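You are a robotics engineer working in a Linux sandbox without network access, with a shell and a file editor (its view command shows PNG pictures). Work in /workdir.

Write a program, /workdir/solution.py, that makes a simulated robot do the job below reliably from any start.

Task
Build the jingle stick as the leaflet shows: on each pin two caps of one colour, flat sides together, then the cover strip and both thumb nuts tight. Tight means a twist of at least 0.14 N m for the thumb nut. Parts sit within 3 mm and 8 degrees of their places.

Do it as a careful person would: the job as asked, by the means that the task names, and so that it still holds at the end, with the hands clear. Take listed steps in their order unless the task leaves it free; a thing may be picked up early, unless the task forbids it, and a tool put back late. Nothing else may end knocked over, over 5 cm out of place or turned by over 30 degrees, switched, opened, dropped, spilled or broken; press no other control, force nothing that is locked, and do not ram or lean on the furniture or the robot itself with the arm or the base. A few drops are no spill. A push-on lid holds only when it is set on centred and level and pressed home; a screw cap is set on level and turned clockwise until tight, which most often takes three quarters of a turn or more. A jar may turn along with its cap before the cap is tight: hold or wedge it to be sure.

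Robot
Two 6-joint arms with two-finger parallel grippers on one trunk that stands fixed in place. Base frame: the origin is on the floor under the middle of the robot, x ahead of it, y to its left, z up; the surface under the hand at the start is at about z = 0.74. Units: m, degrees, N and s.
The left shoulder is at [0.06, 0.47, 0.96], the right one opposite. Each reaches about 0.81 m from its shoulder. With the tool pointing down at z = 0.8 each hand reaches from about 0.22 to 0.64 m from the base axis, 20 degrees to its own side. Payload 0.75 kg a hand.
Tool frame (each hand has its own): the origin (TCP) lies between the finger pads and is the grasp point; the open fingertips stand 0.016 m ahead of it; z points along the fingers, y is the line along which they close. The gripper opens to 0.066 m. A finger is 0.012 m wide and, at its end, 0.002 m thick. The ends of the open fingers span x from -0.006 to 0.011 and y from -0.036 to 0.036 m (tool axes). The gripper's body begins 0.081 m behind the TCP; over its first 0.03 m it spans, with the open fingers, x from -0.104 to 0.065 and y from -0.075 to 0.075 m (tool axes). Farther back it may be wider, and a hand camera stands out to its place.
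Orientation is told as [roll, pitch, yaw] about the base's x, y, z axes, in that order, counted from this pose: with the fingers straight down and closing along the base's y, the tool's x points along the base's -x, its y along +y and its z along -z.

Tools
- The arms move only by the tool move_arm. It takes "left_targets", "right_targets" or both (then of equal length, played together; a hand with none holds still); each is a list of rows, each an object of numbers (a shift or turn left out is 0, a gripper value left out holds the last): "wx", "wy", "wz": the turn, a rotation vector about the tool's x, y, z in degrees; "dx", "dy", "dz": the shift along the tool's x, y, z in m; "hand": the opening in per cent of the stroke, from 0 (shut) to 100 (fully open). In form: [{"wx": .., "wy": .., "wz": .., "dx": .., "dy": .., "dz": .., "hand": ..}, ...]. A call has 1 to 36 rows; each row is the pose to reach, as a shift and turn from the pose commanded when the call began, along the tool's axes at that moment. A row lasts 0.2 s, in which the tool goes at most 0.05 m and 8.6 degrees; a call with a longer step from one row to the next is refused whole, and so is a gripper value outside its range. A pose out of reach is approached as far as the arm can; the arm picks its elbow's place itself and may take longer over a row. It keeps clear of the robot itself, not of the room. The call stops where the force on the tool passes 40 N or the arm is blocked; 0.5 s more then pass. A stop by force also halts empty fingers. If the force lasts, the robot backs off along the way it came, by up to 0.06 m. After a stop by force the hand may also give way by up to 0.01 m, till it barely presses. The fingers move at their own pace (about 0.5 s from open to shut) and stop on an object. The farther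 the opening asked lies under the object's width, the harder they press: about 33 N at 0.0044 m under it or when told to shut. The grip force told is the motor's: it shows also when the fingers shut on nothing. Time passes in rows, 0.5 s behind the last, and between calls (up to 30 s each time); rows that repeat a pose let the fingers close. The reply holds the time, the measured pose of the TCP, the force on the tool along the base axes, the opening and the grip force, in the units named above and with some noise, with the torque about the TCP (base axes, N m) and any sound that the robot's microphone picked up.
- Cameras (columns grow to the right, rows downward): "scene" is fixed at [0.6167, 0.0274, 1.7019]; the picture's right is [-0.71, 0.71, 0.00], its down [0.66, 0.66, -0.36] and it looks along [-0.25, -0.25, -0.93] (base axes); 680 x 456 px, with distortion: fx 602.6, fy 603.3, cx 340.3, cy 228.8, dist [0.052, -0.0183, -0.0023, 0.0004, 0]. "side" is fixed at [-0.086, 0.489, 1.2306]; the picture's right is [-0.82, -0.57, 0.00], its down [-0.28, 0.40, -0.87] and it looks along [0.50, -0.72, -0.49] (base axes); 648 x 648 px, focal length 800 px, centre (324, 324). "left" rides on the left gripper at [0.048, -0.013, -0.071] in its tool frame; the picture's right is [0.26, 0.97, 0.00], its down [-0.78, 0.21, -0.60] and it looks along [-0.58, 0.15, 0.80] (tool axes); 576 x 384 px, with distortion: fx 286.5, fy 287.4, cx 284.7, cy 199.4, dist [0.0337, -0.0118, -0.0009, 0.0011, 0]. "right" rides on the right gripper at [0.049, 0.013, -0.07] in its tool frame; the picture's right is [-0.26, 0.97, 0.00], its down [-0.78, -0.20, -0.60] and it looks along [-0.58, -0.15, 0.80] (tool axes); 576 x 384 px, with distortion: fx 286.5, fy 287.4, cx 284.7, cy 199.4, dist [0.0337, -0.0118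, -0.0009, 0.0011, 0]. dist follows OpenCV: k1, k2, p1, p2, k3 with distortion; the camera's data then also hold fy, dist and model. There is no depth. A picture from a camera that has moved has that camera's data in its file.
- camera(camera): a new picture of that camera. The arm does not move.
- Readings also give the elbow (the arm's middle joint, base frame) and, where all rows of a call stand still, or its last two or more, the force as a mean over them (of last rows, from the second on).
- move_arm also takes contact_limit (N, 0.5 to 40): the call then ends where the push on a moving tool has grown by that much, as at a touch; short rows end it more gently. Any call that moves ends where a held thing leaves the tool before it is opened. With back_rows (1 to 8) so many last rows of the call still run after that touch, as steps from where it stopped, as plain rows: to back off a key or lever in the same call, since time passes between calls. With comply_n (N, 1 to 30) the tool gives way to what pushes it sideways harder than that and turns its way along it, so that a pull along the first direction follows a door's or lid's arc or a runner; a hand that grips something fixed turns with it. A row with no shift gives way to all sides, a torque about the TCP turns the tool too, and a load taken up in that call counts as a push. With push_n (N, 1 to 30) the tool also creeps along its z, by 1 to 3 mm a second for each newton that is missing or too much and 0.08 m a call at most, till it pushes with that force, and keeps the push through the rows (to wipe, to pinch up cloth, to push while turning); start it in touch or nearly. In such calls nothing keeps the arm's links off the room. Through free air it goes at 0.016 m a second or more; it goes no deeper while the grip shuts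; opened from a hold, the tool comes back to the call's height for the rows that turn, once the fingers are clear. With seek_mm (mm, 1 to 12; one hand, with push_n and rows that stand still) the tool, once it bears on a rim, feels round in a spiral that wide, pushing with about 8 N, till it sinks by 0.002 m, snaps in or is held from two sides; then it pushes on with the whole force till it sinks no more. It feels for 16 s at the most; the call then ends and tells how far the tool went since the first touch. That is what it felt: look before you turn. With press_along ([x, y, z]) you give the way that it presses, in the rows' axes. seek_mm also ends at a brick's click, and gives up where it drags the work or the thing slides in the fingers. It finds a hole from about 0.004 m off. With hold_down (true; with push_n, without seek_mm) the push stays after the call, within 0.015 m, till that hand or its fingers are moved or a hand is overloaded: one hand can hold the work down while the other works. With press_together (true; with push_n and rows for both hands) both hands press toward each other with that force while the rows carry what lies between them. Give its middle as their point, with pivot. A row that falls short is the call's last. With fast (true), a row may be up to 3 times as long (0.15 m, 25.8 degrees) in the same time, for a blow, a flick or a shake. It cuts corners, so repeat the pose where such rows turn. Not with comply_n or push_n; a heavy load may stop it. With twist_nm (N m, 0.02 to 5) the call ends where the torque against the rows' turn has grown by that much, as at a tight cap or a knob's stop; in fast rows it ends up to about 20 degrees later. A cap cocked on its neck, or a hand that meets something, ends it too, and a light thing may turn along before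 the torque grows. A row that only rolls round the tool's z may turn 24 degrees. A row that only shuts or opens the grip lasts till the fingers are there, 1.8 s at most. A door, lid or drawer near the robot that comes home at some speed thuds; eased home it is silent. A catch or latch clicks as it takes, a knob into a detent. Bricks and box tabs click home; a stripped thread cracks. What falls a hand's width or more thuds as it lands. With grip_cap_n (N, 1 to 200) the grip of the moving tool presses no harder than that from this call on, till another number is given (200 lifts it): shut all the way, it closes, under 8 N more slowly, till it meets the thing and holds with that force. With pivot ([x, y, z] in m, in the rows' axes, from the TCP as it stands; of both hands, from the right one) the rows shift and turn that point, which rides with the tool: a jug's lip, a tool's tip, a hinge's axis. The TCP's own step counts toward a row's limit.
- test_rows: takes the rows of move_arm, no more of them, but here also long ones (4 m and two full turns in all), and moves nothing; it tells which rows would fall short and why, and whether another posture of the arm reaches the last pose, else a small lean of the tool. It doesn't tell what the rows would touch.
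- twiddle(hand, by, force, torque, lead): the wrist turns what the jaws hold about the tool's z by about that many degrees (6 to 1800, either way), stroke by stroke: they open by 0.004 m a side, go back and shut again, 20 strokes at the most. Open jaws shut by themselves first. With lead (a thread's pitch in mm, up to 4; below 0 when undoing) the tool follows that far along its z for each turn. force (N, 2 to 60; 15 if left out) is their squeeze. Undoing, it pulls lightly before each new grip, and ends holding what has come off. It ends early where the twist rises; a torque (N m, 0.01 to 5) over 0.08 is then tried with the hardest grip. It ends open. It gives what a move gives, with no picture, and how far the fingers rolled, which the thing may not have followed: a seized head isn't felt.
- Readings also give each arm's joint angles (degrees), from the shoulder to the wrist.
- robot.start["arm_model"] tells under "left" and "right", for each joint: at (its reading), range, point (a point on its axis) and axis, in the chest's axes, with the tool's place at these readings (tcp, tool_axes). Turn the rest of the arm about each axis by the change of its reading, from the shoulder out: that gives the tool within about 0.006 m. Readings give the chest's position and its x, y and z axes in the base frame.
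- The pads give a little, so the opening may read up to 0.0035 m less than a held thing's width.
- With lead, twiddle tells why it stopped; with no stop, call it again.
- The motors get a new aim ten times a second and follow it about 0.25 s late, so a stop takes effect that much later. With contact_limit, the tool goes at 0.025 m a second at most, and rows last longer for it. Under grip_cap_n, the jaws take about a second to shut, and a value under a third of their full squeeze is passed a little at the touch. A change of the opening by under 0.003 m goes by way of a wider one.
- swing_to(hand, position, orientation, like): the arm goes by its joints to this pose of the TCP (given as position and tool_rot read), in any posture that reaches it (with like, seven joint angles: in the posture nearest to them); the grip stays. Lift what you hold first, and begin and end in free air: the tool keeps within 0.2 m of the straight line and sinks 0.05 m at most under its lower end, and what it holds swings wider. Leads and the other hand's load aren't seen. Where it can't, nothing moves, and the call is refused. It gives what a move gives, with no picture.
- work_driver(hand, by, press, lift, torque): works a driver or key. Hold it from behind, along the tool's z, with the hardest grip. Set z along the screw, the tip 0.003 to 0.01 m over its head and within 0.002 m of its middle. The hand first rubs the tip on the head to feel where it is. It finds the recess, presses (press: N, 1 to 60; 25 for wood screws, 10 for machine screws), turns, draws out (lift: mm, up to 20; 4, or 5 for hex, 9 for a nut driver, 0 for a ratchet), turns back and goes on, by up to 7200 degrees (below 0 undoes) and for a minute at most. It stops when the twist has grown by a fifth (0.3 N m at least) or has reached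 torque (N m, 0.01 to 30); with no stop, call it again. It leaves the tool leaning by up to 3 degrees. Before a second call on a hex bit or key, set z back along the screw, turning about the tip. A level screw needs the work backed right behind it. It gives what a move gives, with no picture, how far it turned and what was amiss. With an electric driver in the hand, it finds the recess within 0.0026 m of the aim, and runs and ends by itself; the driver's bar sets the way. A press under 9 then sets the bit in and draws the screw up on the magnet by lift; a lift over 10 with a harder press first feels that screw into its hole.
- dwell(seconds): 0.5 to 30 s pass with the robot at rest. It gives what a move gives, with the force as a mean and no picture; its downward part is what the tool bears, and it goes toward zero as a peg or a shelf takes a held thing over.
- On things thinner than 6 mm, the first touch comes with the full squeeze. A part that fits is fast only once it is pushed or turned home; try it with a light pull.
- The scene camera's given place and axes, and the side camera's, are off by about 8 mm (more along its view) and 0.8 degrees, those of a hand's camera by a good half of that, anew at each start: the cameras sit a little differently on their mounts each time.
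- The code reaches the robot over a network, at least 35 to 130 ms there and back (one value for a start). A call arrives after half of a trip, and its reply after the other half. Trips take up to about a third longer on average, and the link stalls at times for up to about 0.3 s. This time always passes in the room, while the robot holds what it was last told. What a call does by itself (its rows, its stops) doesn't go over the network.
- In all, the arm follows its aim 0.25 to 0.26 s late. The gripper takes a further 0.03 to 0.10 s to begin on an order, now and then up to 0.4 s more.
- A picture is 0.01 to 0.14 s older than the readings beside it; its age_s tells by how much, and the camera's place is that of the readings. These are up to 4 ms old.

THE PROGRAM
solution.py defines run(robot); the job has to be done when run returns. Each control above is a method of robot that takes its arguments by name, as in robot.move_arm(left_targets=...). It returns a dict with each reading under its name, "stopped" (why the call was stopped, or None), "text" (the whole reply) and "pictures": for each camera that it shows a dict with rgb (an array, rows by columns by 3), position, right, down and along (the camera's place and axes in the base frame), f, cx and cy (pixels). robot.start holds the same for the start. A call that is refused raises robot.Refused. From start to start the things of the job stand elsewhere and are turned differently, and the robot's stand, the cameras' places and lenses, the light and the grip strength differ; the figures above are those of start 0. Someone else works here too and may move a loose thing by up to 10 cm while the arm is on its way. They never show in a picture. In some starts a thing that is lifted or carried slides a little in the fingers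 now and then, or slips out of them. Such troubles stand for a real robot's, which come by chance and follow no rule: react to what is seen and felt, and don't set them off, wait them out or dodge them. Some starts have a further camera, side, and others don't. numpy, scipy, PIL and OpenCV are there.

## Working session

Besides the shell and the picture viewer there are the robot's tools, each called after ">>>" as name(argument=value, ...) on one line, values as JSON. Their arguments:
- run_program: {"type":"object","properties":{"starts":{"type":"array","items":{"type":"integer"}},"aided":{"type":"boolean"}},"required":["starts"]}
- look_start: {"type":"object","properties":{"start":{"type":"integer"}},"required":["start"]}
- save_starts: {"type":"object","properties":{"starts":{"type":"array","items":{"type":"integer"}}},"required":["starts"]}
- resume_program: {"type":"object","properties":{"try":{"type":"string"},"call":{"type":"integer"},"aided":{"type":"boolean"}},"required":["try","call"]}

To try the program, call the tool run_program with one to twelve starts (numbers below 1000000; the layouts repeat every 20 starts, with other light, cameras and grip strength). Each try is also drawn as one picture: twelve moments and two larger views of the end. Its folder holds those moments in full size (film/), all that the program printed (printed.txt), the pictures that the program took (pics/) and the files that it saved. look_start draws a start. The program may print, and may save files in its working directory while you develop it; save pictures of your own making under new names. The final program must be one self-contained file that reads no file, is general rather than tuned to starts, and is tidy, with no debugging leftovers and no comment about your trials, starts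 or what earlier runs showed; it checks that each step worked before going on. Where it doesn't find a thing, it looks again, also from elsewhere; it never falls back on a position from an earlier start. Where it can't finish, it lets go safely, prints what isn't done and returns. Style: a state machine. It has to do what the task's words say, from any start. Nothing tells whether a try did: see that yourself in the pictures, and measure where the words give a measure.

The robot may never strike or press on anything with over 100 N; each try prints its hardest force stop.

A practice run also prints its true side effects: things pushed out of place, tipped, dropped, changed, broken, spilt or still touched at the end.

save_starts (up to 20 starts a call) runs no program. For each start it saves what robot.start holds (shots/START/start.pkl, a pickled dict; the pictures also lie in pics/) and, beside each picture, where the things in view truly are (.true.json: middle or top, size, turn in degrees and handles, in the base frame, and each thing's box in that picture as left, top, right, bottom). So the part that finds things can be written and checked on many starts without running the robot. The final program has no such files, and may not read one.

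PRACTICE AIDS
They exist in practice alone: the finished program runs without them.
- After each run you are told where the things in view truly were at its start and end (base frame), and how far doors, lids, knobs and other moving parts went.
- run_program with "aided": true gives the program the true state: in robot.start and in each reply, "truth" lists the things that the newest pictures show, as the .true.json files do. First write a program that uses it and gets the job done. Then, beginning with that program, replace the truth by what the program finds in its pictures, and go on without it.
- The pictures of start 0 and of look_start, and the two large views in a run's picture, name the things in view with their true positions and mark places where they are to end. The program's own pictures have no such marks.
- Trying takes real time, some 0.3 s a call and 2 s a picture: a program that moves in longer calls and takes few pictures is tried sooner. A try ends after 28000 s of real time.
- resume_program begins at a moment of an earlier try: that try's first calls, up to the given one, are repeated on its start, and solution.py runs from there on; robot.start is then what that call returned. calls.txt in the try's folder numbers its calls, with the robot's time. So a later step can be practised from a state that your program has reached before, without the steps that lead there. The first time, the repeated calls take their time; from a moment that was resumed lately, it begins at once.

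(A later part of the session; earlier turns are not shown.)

```bash
cd /workdir; cat src/20_view.py src/30_arm.py
```

```text
# ----------------------------------------------------------------------------------------------------------------------
# The things of the job (sizes in m, twist in N m; heights of parts from their own underside)
# ----------------------------------------------------------------------------------------------------------------------

TABLE_Z = 0.74
MAT_Z = TABLE_Z + 0.009
BOARD_HALF = np.array([0.15, 0.36])
PEDESTAL = 0.008
PLATFORM_X, PLATFORM_TOP = 0.185, 0.83

COLOURS = ("blue", "yellow", "green", "red")
PIN_X = dict(zip(COLOURS, (-0.066, -0.022, 0.022, 0.066)))
STUD_X = (-0.108, 0.108)
PADDLE_TOP, POST_TOP, PIN_TOP, STUD_TOP = 0.013, 0.0305, 0.035, 0.045
HEAD_HALF, HEAD_END, NECK, HANDLE_END = 0.0206, -0.1255, 0.1283, 0.240
DOT_RADIUS, HEAD_CORNER, NECK_CORNER = 0.0077, 0.009, 0.005

CAP_HEIGHT, CAP_RIM, CAP_FLAT, CAP_HOLE = 0.006, 0.016, 0.013, 0.003
STRIP_HALF, STRIP_HEIGHT, STUD_HOLE, PIN_HOLE = np.array([0.1238, 0.0109]), 0.0065, 0.0029, 0.0022
NUT_RADIUS, NUT_HEIGHT, NUT_HOLE = 0.010, 0.0095, 0.0028
NUT_HOME, NUT_TRAVEL, PITCH, TIGHT = 0.0428, 0.004, 0.0007, 0.14

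STROKE = 0.066


# ----------------------------------------------------------------------------------------------------------------------
# Pictures
# ----------------------------------------------------------------------------------------------------------------------

def ramp(value, low, high):
    return np.clip((value - low) / (high - low), 0, 1)


# How much a pixel looks like a material, from its log colour ratios u (red to green) and v (blue to green) beside the mat's.
MATERIALS = {
    "red": lambda u, v: ramp(u + 1.2 * np.minimum(v, 0), 0.15, 0.5),
    "green": lambda u, v: ramp(-u, 0.05, 0.35) * ramp(-v + 0.1 * u, 0.0, 0.12),
    "blue": lambda u, v: ramp(v, 0.08, 0.3) * ramp(-u, -0.1, 0.05),
    "yellow": lambda u, v: ramp(-v - 1.1 * u, 0.1, 0.45) * ramp(u, -0.1, 0.0),
    "brass": lambda u, v: ramp(-v - 1.1 * u, 0.08, 0.3) * ramp(u, -0.1, 0.0),
    "wood": lambda u, v: ramp(u - v, 0.2, 0.42) * ramp(-v - 1.1 * u, 0.3, 0.15) * ramp(u + v, 0.45, 0.3),
    "mat": lambda u, v: ramp(np.hypot(u, v), 0.11, 0.05),
}


def mat_colour(rgb):
    """The colour cast of the grey mat: the commonest near-neutral colour of middling brightness."""
    logs = np.log(cv2.GaussianBlur(rgb.astype(np.float32), (0, 0), 2.0)[::3, ::3].reshape(-1, 3) + 8)
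    u, v, level = logs[:, 0] - logs[:, 1], logs[:, 2] - logs[:, 1], logs.mean(1)
    neutral = (np.abs(u + 0.04) < 0.2) & (np.abs(v + 0.06) < 0.25) & (level > np.log(60))
    if neutral.sum() < 50:
        return np.ones(3)
    counts, us, vs = np.histogram2d(u[neutral], v[neutral], 50, [[-0.3, 0.2], [-0.35, 0.25]])
    counts = ndimage.gaussian_filter(counts, 1.2)
    peaks = (counts == ndimage.maximum_filter(counts, 7)) & (counts > 0.12 * counts.max())
    i, j = np.argwhere(peaks)[0]
    near = neutral & (np.abs(u - us[i]) < 0.035) & (np.abs(v - vs[j]) < 0.045)
    return np.exp([np.median(u[near]), 0.0, np.median(v[near])])


def finger_edges(width):
    """Points on the straight edges of both fingers, the edges' directions and a point inside each, in tool axes."""
    points, along, inside = [], [], []
    for s in (1, -1):
        y = width / 2 / MM
        for d in np.linspace(3, 26, 8):
            points.append([8.07 + 0.21 * d, s * (y + 2.27 + 0.42 * d), 16 - d])
            along.append([0.21, s * 0.42, -1])
            inside.append([4 + 0.21 * d, s * y, 16 - d])
        for x in np.linspace(0.5, 5.5, 5):
            points.append([x, s * y, 16])
            along.append([1, 0, 0])
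            inside.append([x, s * (y + 3), 12])
        for d in np.linspace(3, 55, 10):
            points.append([-1.71 - 0.36 * d, s * (y + 0.1 * d), 16 - d])
            along.append([-0.36, s * 0.1, -1])
            inside.append([0.3 - 0.36 * d, s * (y + 4 + 0.1 * d), 16 - d])
    return np.array(points) * MM, unit(along), np.array(inside) * MM


def finger_outlines(width):
    """For each finger, a polygon in tool axes that covers it as its own hand's camera sees it."""
    shape = np.array([[-30, 8, -62], [-16, 4, -24], [-1.7, 0, 16], [8.1, 0, 16], [8.1, 2.3, 16], [17.5, 21, -29],
                      [22, 33, -34], [22, 60, -36], [-10, 60, -62]]) * MM
    return [(shape + [0, width / 2, 0]) * [1, s, 1] for s in (1, -1)]


class View:
    """A picture with its colours beside the mat's, and the place it was taken from."""

    def __init__(self, picture, cast, arm=None):
        self.lens = Lens(picture)
        self.pose = camera_pose(picture)
        self.rgb = (cv2.GaussianBlur(picture["rgb"].astype(np.float32), (0, 0), 0.7) + 8) / cast.astype(np.float32)
        logs = np.log(self.rgb)
        self.u, self.v = logs[..., 0] - logs[..., 1], logs[..., 2] - logs[..., 1]
        self.bright = self.rgb.mean(-1)
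        self.level = np.log(self.bright)
        self.scores = {}
        self.glare = ramp(self.rgb[..., 1] - 8, 232, 248)
        self.free = np.ones(self.u.shape, np.float32)
        self.arm = arm
        if arm:
            self.q = arm.chain.joints(self.pose @ arm.nominal_mount.inverse(), arm.q)[0]
            self.width = arm.width
            self.refresh()

    def refresh(self):
        """Takes over the arm's newest calibration."""
        self.tool = self.arm.true_pose(self.q)
        self.pose = self.tool @ self.arm.mount
        self.free[:] = 1
        for outline in finger_outlines(self.width):
            dense = np.concatenate([np.linspace(a, b, 6) for a, b in zip(outline, np.roll(outline, -1, 0))])
            polygon = np.round(self.pixels(self.tool.at(dense))).astype(np.int32)
            cv2.fillPoly(self.free, [polygon], 0)
        self.free[[0, 1, -2, -1]] = 0
        self.free[:, [0, 1, -2, -1]] = 0

    def hide(self, points):
        """Leaves out of later measurements what lies behind a thing."""
        hull = cv2.convexHull(np.round(self.pixels(points)).astype(np.int32))
        cv2.fillPoly(self.free, [hull], 0)

    def score(self, material):
        if material not in self.scores:
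            score = MATERIALS[material](self.u, self.v) * ramp(self.bright, 16, 26)
            self.scores[material] = (self.with_glare(score) if material == "brass" else score).astype(np.float32)
        return self.scores[material]

    def with_glare(self, score):
        """The score of brass, with the highlights that lie on its patches or are small and yellowish themselves."""
        patches = ndimage.label(np.maximum(score, self.glare) > 0.3)[0]
        area = np.maximum(np.bincount(patches.ravel()), 1)
        brassy, yellowish = (np.bincount(patches.ravel(), kind.ravel()) / area for kind in (score > 0.5, self.v < -0.1))
        return np.maximum(score, self.glare * ((brassy > 0.2) | (yellowish > 0.7) & (area < 4000))[patches])

    def pixels(self, points):
        return self.lens.pixels(self.pose.local(points))

    def on_level(self, uv, z):
        rays = self.lens.rays(uv) @ self.pose.R.T
        return self.pose.p + rays * ((z - self.pose.p[2]) / np.minimum(rays[..., 2:], -1e-3))

    def scale(self, point):
        """Pixels per metre at a point."""
        return self.lens.f[0] / max(self.pose.local(point)[2], 0.01)

    def sees(self, points):
        points = np.atleast_2d(points)
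        return (sample(self.free, self.pixels(points)[None])[0] > 0.99) & (self.pose.local(points)[:, 2] > 0.03)

    def normals(self, points, along, inside):
        """Where outline points fall in the picture, and the outline's outward direction there."""
        uv = self.pixels(points)
        tangent = unit(self.pixels(points + 1e-4 * along) - uv)
        normal = tangent[:, ::-1] * [1, -1]
        return uv, normal * np.where(((uv - self.pixels(inside)) * normal).sum(1) < 0, -1, 1)[:, None]

    def edges(self, uv, normal, score, reach, least):
        """How far along each normal the score falls off, and whether it clearly does so. Without a score, the points
        ring a hole or a stud, and whatever differs from the colour round it counts as inside."""
        t = np.arange(-np.ceil(reach) - 4, np.ceil(reach) + 4.1, 0.5)
        places = uv[:, None] + normal[:, None] * t[:, None]
        colours = sample(self.rgb, places)
        if score is None:
            logs = np.log(colours)
            logs -= np.median(logs[:, -5:].reshape(-1, 3), axis=0)
            level = logs.mean(2)
            profile = np.minimum(np.abs(level) + 1.5 * np.linalg.norm(logs - level[..., None], axis=2), 0.7)
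        else:
            profile = sample(score, places)
        rows = np.arange(len(uv))[:, None]
        fall = profile[:, 4:-12] - profile[:, 12:-4]
        k = (fall * (1 - 0.4 * (t[8:-8] / (reach + 0.5)) ** 2)).argmax(1)[:, None] + 8
        found = fall[rows, k - 8][:, 0] > least
        window = colours[rows, k + np.arange(-6, 7)]
        change, beyond = window[:, :3].mean(1) - window[:, -3:].mean(1), unit(window[:, -3:].mean(1))
        change -= 0.7 * (change * beyond).sum(1, keepdims=True) * beyond
        slope = np.maximum(((window[:, :-2] - window[:, 2:]) * change[:, None]).sum(2), 0)
        weight = np.maximum(slope - 0.5 * slope.max(1, keepdims=True), 0) + 1e-9
        offset = t[k[:, 0]] + weight @ np.arange(-2.5, 2.6, 0.5) / weight.sum(1)
        found &= sample(self.free, places)[rows, k + np.array([-4, 0, 6])].min(1) > 0.99
        return offset, found

    def blobs(self, material, level=0.5):
        """Patches of a material: outline, outlines of their holes."""
        mask = (self.score(material) > level).astype(np.uint8)
        mask = cv2.morphologyEx(mask, cv2.MORPH_OPEN, np.ones((2, 2), np.uint8), anchor=(0, 0))
        mask = np.roll(mask, (1, 1), (0, 1))
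        outlines, tree = cv2.findContours(mask, cv2.RETR_CCOMP, cv2.CHAIN_APPROX_NONE)
        for i, outline in enumerate(outlines):
            if tree[0, i, 3] < 0 and len(outline) >= 12:
                yield outline, [hole for j, hole in enumerate(outlines) if tree[0, j, 3] == i]

    def around(self, outline, image, gap=4.0):
        """The image's values on a ring just outside an outline."""
        points = outline[:, 0].astype(float)
        return sample(image, (points + gap * unit(points - points.mean(0)))[None])[0]


# ----------------------------------------------------------------------------------------------------------------------
# The arms
# ----------------------------------------------------------------------------------------------------------------------

class Setback(Exception):
    """A step did not work; the state machine looks again and decides how to go on."""


def overhead(_):
    """A height for the empty hand that clears everything on the table."""
    return MAT_Z + 0.11


class Arm:
    """One arm: where it truly is, and moves that allow for the friction of its joints."""

    # Spread of the calibration: joint offsets, sag under the arm's weight, shift of the base, camera mount.
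    SPREAD = np.r_[0.02, 0.015, 0.015, 0.05, 0.05, 0.05, 0, 0.02, 0.02, 0.02, 0.03, 0, [0.006] * 3,
                   [0.005] * 3, [0.005] * 3]
    # Friction: how far a moving joint trails its aim, how surely it stops, and the least step that a wrist joint makes.
    BAND = np.radians([0.33, 0.87, 0.42, 0.07, 0.09, 0.08])
    DOUBT = np.radians([0.08, 0.18, 0.25, 0.07, 0.1, 0.1])
    JUMP = np.radians([0.0, 0.0, 0.0, 0.5, 0.6, 0.5])
    LEARNING = np.array([0.3, 0.6, 0.38, 0.55, 0.32, 0.4])
    LEAST_ELBOW, WRIST_REACH = np.radians(25), 0.6

    def __init__(self, robot, side):
        self.robot, self.side = robot, side
        self.sign = 1 if side == "left" else -1
        self.chain = Chain(robot.start, side)
        picture = robot.start["pictures"][side]
        self.nominal_mount = read_pose(robot.start, side).inverse() @ camera_pose(picture)
        self.cast = mat_colour(picture["rgb"])
        self.calibration = np.zeros(len(self.SPREAD))
        self.q = self.chain.zero.copy()
        self.take(robot.start)
        self.aim = self.q.copy()
        self.bias = np.zeros(6)
        self.band = self.BAND.copy()
        self.way = np.zeros(6)

    def take(self, reply):
        """Notes the readings. The joint angles are told coarsely, so the tool's pose refines them."""
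        q, pose = np.radians(reply[self.side + "_joint angles"])[self.chain.used], read_pose(reply, self.side)
        p, R, jacobian = self.chain.many(q[None])
        weights = np.repeat([20.0, 1.5], 3)
        J, error = jacobian[0] * weights[:, None], np.r_[pose.p - p[0], turn_of(pose.R @ R[0].T)] * weights
        self.q = q + np.linalg.solve(J.T @ J + np.eye(6), J.T @ error)
        self.width = reply[self.side + "_grip_width"]
        self.squeeze = reply[self.side + "_finger_force"]
        self.force = np.array(reply[self.side + "_contact_force"], float)
        self.twist = float(reply[self.side + "_ft_torque"][2])

    # Where the hand truly is

    def true_many(self, q, calibration=None):
        c = self.calibration if calibration is None else calibration
        lever = self.chain.many(q)[2][:, 2]
        p, R, jacobian = self.chain.many(q + c[:6] + c[6:12] * lever)
        return p + c[12:15], R, jacobian

    def true_pose(self, q):
        p, R, _ = self.true_many(q[None])
        return Pose(p[0], R[0])

    @property
    def tool(self):
        return self.true_pose(self.q)

    @property
    def mount(self):
        return self.nominal_mount.nudged(self.calibration[15:])

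    def bearing(self, point):
        """The heading from the shoulder to a point."""
        return float(np.arctan2(*(point - self.chain.shoulder)[1::-1]))

    def slack(self, pose):
        """How much farther out than this the wrist could go."""
        return self.WRIST_REACH - length(pose.at([0, 0, -0.2]) - self.chain.shoulder)

    def posture(self, pose):
        """Joint angles, elbow up, that truly give the pose with room to spare; None if there are none."""
        if not 0 < self.slack(pose) < 0.4:
            return None
        bearing = self.bearing(pose.at([0, 0, -0.2]))
        guess = np.radians([0.0, 25.0, 75.0, 0.0, 80.0, 0.0])
        guess[0] = bearing * np.sign(self.chain.axes[0, 2])
        spin = wrapped(np.arctan2(-pose.R[0, 1], pose.R[1, 1]) - bearing)
        guess[5] = spin * np.sign(self.chain.axes[5, 2])
        q, reached = self.chain.joints(pose, guess, self.true_many)
        low, high = self.chain.limits.T + np.radians([[4], [-4]])
        fits = (q > low).all() and (q < high).all() and q[2] > self.LEAST_ELBOW and q[4] > np.radians(15)
        return q if reached and fits else None

    # Moving

    def follow(self, path, grip=None):
        """Takes the joints through a list of angles, a row or a few for each. A joint that moves is aimed beyond its goal
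        by the friction's dead band; at rest it is aimed at the band's middle, so that it does not creep on."""
        q, way, aims = self.q, np.zeros(6), [self.aim]
        for goal in path:
            moving = np.abs(goal - q) > np.radians([0.03, 0.02, 0.03, 0.06, 0.05, 0.08])
            q, way = np.where(moving, goal, q), np.where(moving, np.sign(goal - q), way)
            aims.append(q + self.bias + way * self.band)
        before = self.q
        self.play(aims + [aims[-1], q + self.bias], grip)
        slipped = np.sign(self.q - before) * (way == 0) * (np.abs(self.q - before) > np.radians(0.15))
        self.learn(way + slipped, np.clip(q - self.q - slipped * self.band, -0.025, 0.025))

    def play(self, aims, grip):
        """Aims the joints at a list of angles, the first being the present aim."""
        steps = []
        for last, aim in zip(aims, aims[1:]):
            a, b = self.chain.pose(last), self.chain.pose(aim)
            steps += list(np.linspace(last, aim, int(max(length(b.p - a.p) / 0.045, turn_between(a, b) / 0.14)) + 2)[1:])
        for part in np.array_split(steps, (len(steps) + 35) // 36):
            start = self.chain.pose(self.aim).inverse()
            stopped = self.send([self.row(start @ self.chain.pose(aim), grip) for aim in part], part[-1])
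            if stopped:
                raise Setback(stopped)

    def learn(self, way, miss):
        """Corrects the friction model by where the joints that moved came to rest."""
        reversed_ = way * self.way < 0
        self.band = np.clip(self.band + 0.06 * reversed_ * way * miss, 0.6 * self.BAND, 1.5 * self.BAND)
        self.bias += self.LEARNING * miss * np.abs(way)
        self.way = np.where(way != 0, way, self.way)

    @staticmethod
    def row(step, grip):
        row = dict(zip(("dx", "dy", "dz", "wx", "wy", "wz"), np.r_[step.p, np.degrees(turn_of(step.R))].tolist()))
        if grip is not None:
            row["hand"] = float(np.clip(100 * grip / STROKE, 0, 100))
        return row

    def send(self, rows, aim, **options):
        """Plays rows that end with the joints aimed at aim, and tells why they were stopped if they were."""
        try:
            reply = self.robot.move_arm(**{self.side + "_targets": rows}, **options)
        except self.robot.Refused as refusal:
            raise Setback(f"a move was refused: {refusal}") from refusal
        self.take(reply)
        self.aim = self.q + self.bias if reply["stopped"] else aim
        return reply["stopped"]

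    def line(self, pose, step=0.01, grip=None):
        """Goes straight to a true pose, by step metres a row."""
        start, q, path = self.tool, self.q, []
        rows = int(max(length(pose.p - start.p) / step, turn_between(start, pose) / min(12 * step, 0.11))) + 1
        for k in range(rows):
            q, reached = self.chain.joints(start.toward(pose, (k + 1) / rows), q, self.true_many)
            if not reached:
                raise Setback("a move is out of reach")
            path.append(q)
        self.follow(path, grip)

    def lift(self, height, grip=None):
        self.follow(self.riser(self.q, self.tool.p[2] + height, 0.006)[1:], grip)

    def glide(self, place, step=0.003):
        """Goes straight to a place without turning."""
        self.line(Pose(place, self.tool.R), step)

    def settle(self, pose, within, height, lean, tries=6, slant=(0.0, 0.0)):
        """Creeps up on a true pose, or on the line through it with that slant, until it is met or the hand bears on
        something. The big joints stop less surely than the wrist's, so each step uses those that promise the least miss."""
        weigh = np.diag(1 / np.array([within, within, height, lean, lean, 0.005]))
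        weigh[:2, 2] = -np.array(slant) / within
        for attempt in range(tries):
            p, R, jacobian = self.true_many(self.q[None])
            miss = weigh @ np.r_[pose.p - p[0], turn_of(pose.R @ R[0].T)]
            blocked = self.force[2] > 14 and miss[2] < 0
            if blocked or max(length(miss[:2]), abs(miss[2]), length(miss[3:5]), abs(miss[5])) < 1 + 0.12 * attempt:
                return
            J, options = weigh @ jacobian[0], []
            for big in np.ndindex(2, 2, 2):
                step = np.linalg.lstsq(J * np.r_[big, 1, 1, 1], miss, rcond=None)[0] * np.r_[big, 1, 1, 1]
                doubt = (step != 0) * np.where(step * self.way < 0, 1.5, 1.0) * self.DOUBT
                options.append((length(J @ step - miss) ** 2 + length(J * doubt) ** 2, step))
            step = min(options, key=lambda option: option[0])[1]
            step[np.linalg.norm(J * step, axis=0) < 0.4] = 0
            run_up = np.sign(step) * self.JUMP * (np.abs(step) < self.JUMP)
            rows = int(length((jacobian[0] @ step)[:3]) / 0.004) + 1
            self.follow([self.q - run_up] * 2 * int(run_up.any()) + list(np.linspace(self.q, self.q + step, rows + 1)[1:]))

    def thread(self, pose, within, lean, depth):
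        """Passes down through a true pose more exactly than a straight move would, along the arc of the shoulder alone,
        and tells whether it got to about that depth below."""
        shoulder = self.true_many(self.q[None])[2][0, :3, 1]
        arc = shoulder / shoulder[2]
        self.settle(pose.shifted(0.0065 * arc), within, 0.003, lean, 16, arc[:2])
        for _ in range(3):
            dip = np.eye(6)[1] * (pose.p[2] - depth - self.tool.p[2]) / shoulder[2]
            self.follow(list(np.linspace(self.q, self.q + dip, 4)[1:]))
            if self.tool.p[2] < pose.p[2] - 0.65 * depth:
                return True
        return False

    def swing_path(self, start, goal):
        """A path by the joints, in steps that a row can take."""
        p, R, _ = self.chain.many(np.linspace(start, goal, 13))
        shift = np.linalg.norm(np.diff(p, axis=0), axis=1).max() * 12
        spin = max(length(turn_of(a.T @ b)) for a, b in zip(R, R[1:])) * 12
        return list(np.linspace(start, goal, int(max(shift / 0.036, spin / 0.12)) + 2)[1:])

    def at_height(self, q, z):
        """The joint angles that put the tool straight above or below where q does."""
        pose = self.true_pose(q)
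        moved, reached = self.chain.joints(pose.shifted(UP * (z - pose.p[2])), q, self.true_many)
        return moved if reached else q

    def riser(self, q, z, step=0.015):
        """The joint angles on the way straight up to the height z."""
        path, start = [q], self.true_pose(q).p[2]
        for height in np.linspace(start, z, int(np.ceil(max(z - start, 0) / step)) + 1)[1:]:
            path.append(self.at_height(path[-1], height))
        return path

    def travel(self, pose, floor, grip=None):
        """Goes to a true pose through free air; floor gives the least height for each tool pose on the way."""
        goal = self.posture(pose)
        if goal is None:
            raise Setback("a place is out of reach")
        here = self.tool
        if length((pose.p - here.p)[:2]) < 0.015 and turn_between(here, pose) < 0.15:
            return self.line(pose, 0.012, grip)
        swing = [self.q] + self.swing_path(self.q, goal)
        heights = ndimage.maximum_filter1d([floor(self.true_pose(q)) for q in swing], 3)
        heights = np.maximum(heights, np.linspace(here.p[2], pose.p[2], len(swing)))
        over = [self.at_height(q, z) for q, z in zip(swing[1:-1], heights[1:-1])]
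        self.follow(self.riser(self.q, heights[0])[1:] + over + self.riser(goal, heights[-1])[::-1], grip)

    @property
    def wrist(self):
        """The last joint's angle, counted clockwise as seen from the arm."""
        return self.q[5] * self.chain.clockwise

    def roll(self, angle, pace, **options):
        """Turns the hand clockwise about its own axis, by pace radians a row, and tells why it stopped if it did."""
        turns = np.linspace(0, np.degrees(angle), int(abs(angle) / pace) + 2)[1:]
        aim = self.aim + angle * self.chain.clockwise * np.eye(6)[5]
        return self.send([{"wz": float(degrees)} for degrees in turns], aim, **options)

    def feel(self):
        """Turns the hand a small step clockwise and gives the twist that this takes."""
        self.roll(np.radians(3.3), 0.1)
        return self.twist

    def grip(self, width):
        """Opens or shuts the fingers with the arm at rest."""
        self.send([self.row(Pose(np.zeros(3)), width)], self.aim)

    # Looking

    def look(self):
        return View(self.robot.camera(camera=self.side)["pictures"][self.side], self.cast, self)

    def look_pose(self, target, yaw, tilt, distance):
        """The tool pose from which a point shows in the free part of the picture, ahead of the fingertips."""
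        R = tool_attitude(yaw, tilt)
        spot = self.mount.p + distance * unit([-0.3, 0.05 * self.sign, 1.0])
        return Pose(target - R @ spot, R)

    def park(self):
        place = self.chain.shoulder + [0.29, 0.0, 0.0]
        place[1:] = 0.5 * self.sign, TABLE_Z + 0.27
        if length(self.tool.p - place) > 0.03:
            self.travel(Pose(place, HAND_DOWN), overhead)
```

```bash
cd /workdir; cat src/40_calib.py; cat src/55_plan.py
```

```text
# ----------------------------------------------------------------------------------------------------------------------
# Calibration: the readings are off by degrees, so each arm is measured against marks that its camera sees
# ----------------------------------------------------------------------------------------------------------------------

def strength(view, colour):
    """How strongly coloured the pixels are; it dips where a cap has its hole."""
    return {"red": view.u, "green": -view.u, "blue": view.v - view.u, "yellow": view.u - view.v}[colour]


def footprint(view, outline, z):
    """Middle, length and breadth of an outline laid onto the level z."""
    points = view.on_level(cv2.convexHull(outline)[:, 0], z)
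    middle, sides, _ = cv2.minAreaRect((points[:, :2] / MM).astype(np.float32))
    return np.r_[np.array(middle) * MM, z], max(sides) * MM, min(sides) * MM


def on_work_surface(view, outline):
    """Whether a patch lies amid mat or wood, unlike the prints on the leaflet."""
    ground = np.maximum(view.score("mat") * (view.u < 0.045), view.score("wood"))
    return all(view.around(outline, ground, gap).mean() > 0.4 for gap in (4.0, 8.0))


def hole_in(view, colour, outline, radius):
    """The pixel place of the round pale spot of that radius (pixels) near the middle of a patch, or None."""
    x, y, w, h = cv2.boundingRect(outline)
    patch = strength(view, colour)[y:y + h, x:x + w]
    dip = cv2.GaussianBlur(patch, (0, 0), 1.3 * radius) - cv2.GaussianBlur(patch, (0, 0), 0.55 * radius)
    rows, columns = np.mgrid[:h, :w]
    dip[np.hypot(columns / w - 0.5, rows / h - 0.5) > 0.22] = 0
    row, column = np.unravel_index(dip.argmax(), dip.shape)
    distance = np.hypot(columns - column, rows - row)
    ring = (distance > 1.6 * radius) & (distance < 2.2 * radius)
    if dip.max() < 0.04 or ring.sum() < 8:
        return None
    paleness = np.exp(-patch)
    low, high = np.median(paleness[ring]), paleness[row, column]
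    weight = ramp(paleness, low + 0.35 * (high - low), low + 0.65 * (high - low) + 1e-6) * (distance < 2 * radius)
    if weight[ring].mean() > 0.04 or not 0.35 < weight.sum() / (np.pi * radius ** 2) < 1.7:
        return None
    return np.array([x, y]) + np.array([(weight * columns).sum(), (weight * rows).sum()]) / weight.sum()


def dot_centre(outline):
    """The middle of a round dot whose outline the pin may notch, or None."""
    hull = cv2.convexHull(outline)
    depth = np.array([cv2.pointPolygonTest(hull, (float(x), float(y)), True) for x, y in outline[:, 0]])
    smooth = outline[depth < 0.8]
    if len(smooth) < max(12, 0.45 * len(outline)):
        return None
    centre, axes, _ = cv2.fitEllipse(smooth)
    return np.array(centre) if abs(cv2.contourArea(hull) / (np.pi * axes[0] * axes[1] / 4) - 1) < 0.08 else None


def strip_holes(view):
    """The pixel places of small dark spots in wood."""
    level = view.level
    filled = cv2.morphologyEx(level, cv2.MORPH_CLOSE, cv2.getStructuringElement(cv2.MORPH_ELLIPSE, (23, 23)))
    darkness = (filled - level) * view.free
    labels, _ = ndimage.label(darkness > 0.4)
    for index, box in enumerate(ndimage.find_objects(labels)):
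        rows, columns = (slice(max(s.start - 2, 0), s.stop + 2) for s in box)
        part = labels[rows, columns] == index + 1
        if not 6 <= part.sum() <= 450:
            continue
        shade = 1 - np.exp(-darkness[rows, columns]) * 1.0
        weight = ramp(shade, 0.4 * shade[part].max(), 0.65 * shade[part].max()) * ndimage.binary_dilation(part)
        y, x = ndimage.center_of_mass(weight)
        uv = np.array([columns.start + x, rows.start + y])
        radius = np.sqrt(weight.sum() / np.pi)
        if max(part.shape) - 4 > 3.2 * radius + 1:
            continue
        ring = (uv + (1.4 * radius + 2.5) * np.array([heading(a)[:2] for a in np.arange(0, 6.2, 0.4)]))[None]
        u, v = sample(view.u, ring), sample(view.v, ring)
        if sample(view.free, ring).min() > 0.99 and u.min() > 0.08 and u.max() < 0.6 and (u + v).min() > -0.06:
            yield uv, radius


def find_marks(view):
    """Well defined points in a picture: (kind, pixel place, likely height, its spread)."""
    marks = []
    cap_z, dot_z, strip_z = MAT_Z + PEDESTAL + CAP_HEIGHT / 2, MAT_Z + PADDLE_TOP, MAT_Z + PEDESTAL + STRIP_HEIGHT
    for colour in COLOURS:
        for outline, _ in view.blobs(colour):
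            middle, long, broad = footprint(view, outline, cap_z)
            if length(middle - view.pose.p) > 0.5 or view.around(outline, view.free, 2.0).min() < 0.99:
                continue
            if 0.026 < broad and long < 0.046 and on_work_surface(view, outline):
                uv = hole_in(view, colour, outline, CAP_HOLE * view.scale(middle))
                if uv is not None:
                    marks.append((colour + " cap", uv, cap_z, 0.003))
            elif 0.0115 < broad and long < 0.0195 and view.around(outline, view.score("wood")).mean() > 0.6:
                uv = dot_centre(outline)
                if uv is not None:
                    marks.append((colour + " dot", uv, dot_z, 0.0002))
    for uv, radius in strip_holes(view):
        point = view.on_level(uv, strip_z)
        if length(point - view.pose.p) < 0.4 and 0.0015 < radius / view.scale(point) < 0.0045:
            marks.append(("strip hole", uv, strip_z, 0.0003))
    return marks


def finger_sightings(arm, views):
    """Edge points of the open fingers, which stand still in all of a hand's pictures, and their normals."""
    view = views[-1]
    darkness = -np.mean([v.bright for v in views], axis=0)
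    darkness = ramp(darkness, -85, -50) + darkness / 150
    points, along, inside = finger_edges(view.width)
    offset, eye = arm.calibration[15:].copy(), view.pose
    for reach in (30, 20, 10, 5, 3):
        view.pose = arm.nominal_mount.nudged(offset)
        uv, normal = view.normals(points, along, inside)
        t = np.arange(-reach, reach + 0.1, 0.5)
        profile = sample(darkness.astype(np.float32), uv[:, None] + normal[:, None] * t[:, None])
        if reach <= 5:
            profile = sample(-np.mean([v.bright for v in views], axis=0) / 60, uv[:, None] + normal[:, None] * t[:, None])
        fall = profile[:, :-2] - profile[:, 2:]
        near = np.abs(t[1:-1] - t[1:-1][fall.argmax(1)][:, None]) < 2
        weight = np.maximum(fall - 0.5 * fall.max(1, keepdims=True), 0) * near + 1e-9
        edge = uv + normal * (weight @ t[1:-1] / weight.sum(1))[:, None]
        good = (fall.max(1) > 0.08) & (edge > 3).all(1) & (edge < np.array(darkness.shape[::-1]) - 4).all(1)

        def residuals(x):
            seen = view.lens.pixels(arm.nominal_mount.nudged(x).local(points))
            return ((seen - edge) * normal).sum(1)[good] / max(0.5, reach / 6)

        offset = solve(residuals, offset, arm.SPREAD[15:])[0]
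    view.pose = eye
    arm.calibration[15:] = offset
    return points[good], edge[good], normal[good]


def gather_marks(views, tolerance):
    """Groups the sightings of one and the same mark: (place, height, spread, [(view, pixel place)])."""
    groups = []
    for view in views:
        for kind, uv, z, spread in view.marks:
            if kind == "strip hole" and tolerance > 0.015:
                continue
            point = view.on_level(uv, z)
            same = [g for g in groups if g["kind"] == kind and length(np.median(g["points"], 0) - point) < tolerance]
            if not same:
                same = [dict(kind=kind, z=z, spread=spread, points=[], seen=[])]
                groups += same
            same[0]["points"].append(point)
            same[0]["seen"].append((view, uv))
    return [g for g in groups if len({id(view) for view, _ in g["seen"]}) >= 2]


def calibrate(arms, views):
    """Adjusts the arms' calibrations and the marks' places together. Gives the marks and each arm's misses (pixels)."""
    arms = [arm for arm in arms if any(view.arm is arm for view in views)]
    own = [[view for view in views if view.arm is arm] for arm in arms]
    fingers = [finger_sightings(arm, mine) for arm, mine in zip(arms, own)]
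    size, groups, misses = len(Arm.SPREAD), [], {}
    for tolerance, noise in ((0.07, 6.0), (0.03, 1.5), (0.008, 0.5)):
        for view in views:
            view.refresh()
            view.marks = view.marks if tolerance == 0.03 else find_marks(view)
        groups = gather_marks(views, tolerance)
        if not groups:
            break
        places = np.array([np.r_[np.median(g["points"], 0)[:2], g["z"]] for g in groups])
        seen = [[(mine.index(view), k, *uv) for k, g in enumerate(groups) for view, uv in g["seen"] if view in mine]
                for mine in own]
        seen = [np.array(rows, float).reshape(-1, 4) for rows in seen]
        cameras = {}

        def pixel_misses(x, n):
            arm, c, rows = arms[n], x[n * size:(n + 1) * size], seen[n]
            key = n, c.tobytes()
            if key not in cameras:
                p, R, _ = arm.true_many(np.array([view.q for view in own[n]]), c)
                mount = arm.nominal_mount.nudged(c[15:])
                points, edge, normal = fingers[n]
                beside = ((own[n][0].lens.pixels(mount.local(points)) - edge) * normal).sum(1)
                cameras[key] = p + R @ mount.p, R @ mount.R, beside
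            p, R, beside = cameras[key]
            index = rows[:, 0].astype(int)
            points = x[len(arms) * size:].reshape(-1, 3)[rows[:, 1].astype(int)]
            return own[n][0].lens.pixels(np.einsum("nij,ni->nj", R[index], points - p[index])) - rows[:, 2:], beside

        def residuals(x):
            parts = [pixel_misses(x, n) for n in range(len(arms))]
            return np.concatenate([np.r_[marks.ravel() / noise, beside / 0.8] for marks, beside in parts])

        start = np.concatenate([arm.calibration for arm in arms] + [places.ravel()])
        centre = np.r_[np.zeros(len(arms) * size), places.ravel()]
        sigma = np.concatenate([Arm.SPREAD] * len(arms) + [[0.05, 0.05, g["spread"]] for g in groups])
        x = solve(residuals, start, sigma, 5, centre)[0]
        for n, arm in enumerate(arms):
            arm.calibration = x[n * size:(n + 1) * size].copy()
            misses[arm.side] = np.linalg.norm(pixel_misses(x, n)[0], axis=1)
        for g, place in zip(groups, x[len(arms) * size:].reshape(-1, 3)):
            g["place"] = place
    for view in views:
        view.refresh()
    return groups, misses


# ----------------------------------------------------------------------------------------------------------------------
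# Planning: which arm grips a part, and how
# ----------------------------------------------------------------------------------------------------------------------

def shortfall(value, wanted, scale):
    return max(0.0, wanted - value) / scale


def tool_yaw(tool):
    return float(np.arctan2(-tool.R[0, 1], tool.R[1, 1]))


class Grip:
    """A way to take a part: the arm, its tool's heading and lean, and what it costs."""

    def __init__(self, arm, yaw, tilt, cost):
        self.arm, self.yaw, self.tilt, self.cost = arm, yaw, tilt, cost


class Planner:
    PAD = np.array([0.0025, 0.0, 0.0118])
    TILTS = np.radians([0, 8, 16, 22, 28, 34])
    SPINS = np.radians(np.arange(-180, 180, 15))
    STEEPEST = np.radians(35)
    MEETING = np.array([0.4, 0.0, MAT_Z + 0.2])
    AWKWARD = 2.9

    def __init__(self, bench, arms):
        self.bench, self.arms = bench, arms

    def strain(self, arm, tool, width, columns, margin):
        """The cost of a tool pose: a twisted wrist, a stretched arm, little room. It is infinite if the pose won't do."""
        across = wrapped(tool_yaw(tool) - arm.bearing(tool.p))
        slack = min(arm.slack(tool), arm.slack(tool.shifted(0.04 * UP)))
        if abs(across) > np.radians(140) or slack < margin or angle_between(tool.R[:, 2], -UP) > self.STEEPEST + 0.03:
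            return np.inf
        points = tool.at(hand_points(width))
        room = self.bench.clearance(points, columns)
        if room < -0.003:
            return np.inf
        return (0.3 * across ** 2 + shortfall(slack, 0.06, 0.03) + shortfall(room, 0.005, 0.002)
                + shortfall(self.bench.elbow_room(points), 0.005, 0.02))

    def easiest(self, arm, tools, width, columns, margin):
        """The cheapest of the tool poses that the arm can take up, as (cost, pose), or None."""
        costs = [self.strain(arm, tool, width, columns, margin) for tool in tools]
        return next(((costs[k], tools[k]) for k in np.argsort(costs)[:5] if costs[k] < np.inf
                     and all(arm.posture(tools[k].shifted(height * UP)) is not None for height in (0.0, 0.045))), None)

    @staticmethod
    def grip_line(part, pose):
        """The heading that the tool must keep to, one way or the other; None for a round part that lies flat."""
        if not part.round:
            return pose.yaw
        return float(np.arctan2(pose.R[1, 2], pose.R[0, 2])) if pose.lean > 0.12 else None

    @staticmethod
    def rise(part, flat_up):
        """How far above its middle a round part is gripped."""
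        return 0.0015 if part.kind == "nut" else -0.0025 if flat_up else 0.001

    def grasp(self, part, pose, yaw, tilt, along=None):
        """The tool pose that grips a part lying at pose, heading about yaw, with the fingertips clear of what is below.
        Where that leaves only their lowest corner beside a round part, this corner goes to the part's middle."""
        line = self.grip_line(part, pose)
        if line is not None:
            yaw = line + np.pi * np.round(wrapped(yaw - line) / np.pi)
        if part.round:
            spot = pose.p + UP * (self.rise(part, pose.R[2, 2] > 0) if line is None else 0.0)
        elif part.kind == "strip":
            spot = pose.at(UP * STRIP_HEIGHT / 2)
        else:
            spot = pose.at([0.035 if along is None else along, 0.0, 0.007])
        R = tool_attitude(yaw, tilt)
        tool = Pose(spot - R @ self.PAD, R)
        below = self.bench.surroundings(part, pose)[0]
        tips = tool.at(np.concatenate([hand_points(width)[:12] for width in (part.width, part.opening)]))
        underside = np.clip(self.bench.headroom(part.hull(pose), below, 0.0), -0.004, 0.0008)
        lift = shortfall(self.bench.headroom(tips, below, 0.0), underside + (0.0001 if part.round else 0.0009), 1.0)
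        corner = (spot - tips[tips[:, 2].argmin()]) @ heading(yaw) * part.round * min(lift / 0.003, abs(tilt) / 0.4, 0.7)
        return tool.shifted(lift * UP + corner * heading(yaw))

    def grips(self, arm, part, pose):
        """Ways for an arm to take a part lying at pose, the most upright first."""
        line, columns = self.grip_line(part, pose), self.bench.surroundings(part, pose)[1]
        if line is None:
            choices = [(self.SPINS, tilt) for tilt in self.TILTS]
        else:
            tilts = sorted({*self.TILTS, *-self.TILTS}, key=abs)
            choices = [([yaw], tilt) for tilt in tilts for yaw in (line, line + np.pi)]
        for yaws, tilt in choices:
            if arm.slack(self.grasp(part, pose, arm.bearing(pose.p) if line is None else yaws[0], tilt)) > 0:
                best = self.easiest(arm, [self.grasp(part, pose, yaw, tilt) for yaw in yaws], part.opening, columns, 0.008)
                if best:
                    yield Grip(arm, tool_yaw(best[1]), tilt, best[0] + 3 * abs(tilt))

    def stance(self, arm, part, held, target, margin=0.0):
        """The easiest tool pose that puts a part, held like this, at target or a pose as good, as (cost, pose), or None."""
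        spins = self.SPINS if part.round else (0.0, np.pi) if part.kind == "strip" else (0.0,)
        tools = [target @ spun(spin) @ held.inverse() for spin in spins]
        return self.easiest(arm, tools, part.width + 0.008, self.bench.surroundings(part, target)[1], margin)

    @staticmethod
    def righting(held, spare=0.0):
        """The turn, in tool axes, that brings a held part's axis to within spare of the hand's."""
        return turn(unit(np.cross(held.R[:, 2], -UP)) * max(0.0, angle_between(held.R[:, 2], -UP) - spare))

    def tippable(self, held):
        """How a part would be held if it leaned in the hand no more than the hand can make up for."""
        return Pose(held.p, self.righting(held, self.STEEPEST) @ held.R)

    def route(self, part, pose, target, tipping=False):
        """The best grip that brings a part from pose to target, or None. With tipping it may be let go aslant."""
        options = []
        for arm in self.arms:
            if length((target.p - arm.chain.shoulder)[:2]) > 0.72:
                continue
            for grip in self.grips(arm, part, pose):
                if options and 3 * abs(grip.tilt) > min(option.cost for option in options):
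                    break
                held = palm_up(self.grasp(part, pose, grip.yaw, grip.tilt).inverse() @ pose)
                lean = angle_between(held.R[:, 2], -UP)
                stance = self.stance(arm, part, self.tippable(held) if tipping else held, target, 0.012)
                if stance:
                    grip.cost += stance[0] + 2 * lean + 12 * shortfall(self.STEEPEST, lean, 1.0)
                    options.append(grip)
        return min(options, key=lambda option: option.cost, default=None)

    # Passing a part from hand to hand, with the tools level and facing each other

    def offer(self, arm, held):
        """The tool pose in which an arm holds a round part out to the other."""
        R = turn([-arm.sign * np.pi / 2, 0.0, 0.0]) @ HAND_DOWN @ self.righting(held)
        return Pose(self.MEETING - R @ held.p, R)

    def reception(self, arm, part, pose):
        """The tool pose that grips an offered part, with the fingers crosswise to those that hold it."""
        R = turn([-arm.sign * np.pi / 2, 0.0, 0.0]) @ yawed(arm.sign * np.pi / 2) @ HAND_DOWN
        return Pose(pose.p - R @ (self.PAD + UP * self.rise(part, pose.R[:, 2] @ R[:, 2] < 0)), R)

    # Places on the mat

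    def spots(self, part, pitch):
        """Poses in which a part would lie free on the mat, with the room round it: (room, pose)."""
        board, columns = self.bench.board, self.bench.columns(part)
        own = part.columns(Pose(np.zeros(3)))
        own = own[::2] if len(own) > 1 else own
        if part.round:
            yaws, z = [0.0], part.hull(Pose(np.zeros(3)))[:, 2].max()
        else:
            lengthwise = board.yaw + np.pi / 2 + np.pi * np.round(wrapped(part.pose.yaw - board.yaw - np.pi / 2) / np.pi)
            yaws, z = lengthwise + np.radians([0, -7, 7, -14, 14]), 0.0
        for x in np.arange(-0.12, 0.121, pitch):
            for y in np.arange(-0.32, 0.321, 0.02):
                for yaw in yaws:
                    pose = Pose(board.at([x, y, z]), yawed(yaw))
                    centres = pose.at(own[:, :3] * [1, 1, 0])
                    borne = own[:, 0] < NECK
                    if (self.bench.inside_board(centres) - own[:, 2])[borne].min() > 0.004:
                        apart = np.linalg.norm(centres[:, None, :2] - columns[:, :2], axis=2) - columns[:, 2]
                        yield (apart - own[:, 2:3]).min(initial=1.0), pose

    def turners(self, paddle):
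        """For each stud of a paddle with this pose, the arm that turns its nut, and the least slack that they have."""
        studs = paddle.at([[x, 0, NUT_HOME + 0.013] for x in STUD_X])
        arms = self.arms if studs[0, 1] > studs[1, 1] else self.arms[::-1]
        return arms, min(arm.slack(Pose(stud, HAND_DOWN)) for arm, stud in zip(arms, studs))

    def workable(self):
        """Whether the paddle lies flat, and so that one hand can hold it while the other turns a nut, either way round."""
        return not self.bench.propped() and self.turners(self.bench.paddle.pose)[1] > 0.012

    def paddle_move(self):
        """The grip and the target of a move that makes the paddle workable and gets it off what props it up, or None."""
        paddle, options = self.bench.paddle, []
        for room, pose in self.spots(paddle, 0.01):
            slack = self.turners(pose)[1]
            if room > 0.008 and slack > 0.02 and not (self.bench.propped() and abs(paddle.pose.local(pose.p)[1]) < 0.035):
                edge = self.bench.inside_board(pose.at([[x, 0, 0] for x in STUD_X])).min()
                cost = (shortfall(room, 0.03, 0.008) + shortfall(slack, 0.06, 0.02) + shortfall(edge, 0.04, 0.01)
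                        + 4 * length(pose.p - paddle.pose.p) + abs(np.cos(pose.yaw - self.bench.board.yaw)))
                options.append((cost, pose))
        for _, pose in sorted(options, key=lambda option: option[0])[:25]:
            grip = self.route(paddle, paddle.pose, pose)
            if grip:
                return grip, pose
        return None

    def staging(self, part, arms, near):
        """Free places on the mat for a part, the handiest first: within easy reach of the arms, and close to near."""
        def cost(room, pose):
            slack = min(arm.slack(Pose(pose.p, HAND_DOWN)) for arm in arms)
            return (shortfall(room, 0.04, 0.01) + shortfall(slack, 0.04, 0.02) + 3 * length(pose.p - near)
                    + shortfall(self.bench.inside_board(pose.p[None])[0], 0.05, 0.01))

        spots = [spot for spot in self.spots(part, 0.02) if spot[0] > 0.012]
        return [pose for _, pose in sorted(spots, key=lambda spot: cost(*spot))]

    def removal(self, part):
        """The grip and the place of a move that lays a part on the mat, or None."""
        arms = [min(self.arms, key=lambda arm: length(part.pose.p - arm.chain.shoulder))]
        for spot in self.staging(part, arms, part.pose.p)[:6]:
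            grip = self.route(part, part.pose, spot, tipping=True)
            if grip:
                return grip, spot
        return None

    def detour(self, part, target, most):
        """The grip and the place of a move after which a part lies flat and costs less than most to take to target."""
        arms = [min(self.arms, key=lambda arm: length(pose.p - arm.chain.shoulder)) for pose in (part.pose, target)]
        for spot in self.staging(part, arms, part.pose.p)[:12]:
            grip = self.route(part, part.pose, spot, tipping=True)
            onward = grip and self.route(part, spot if part.flat_up else spot @ FLIP, target)
            if onward and onward.cost < most:
                return grip, spot
        return None
```

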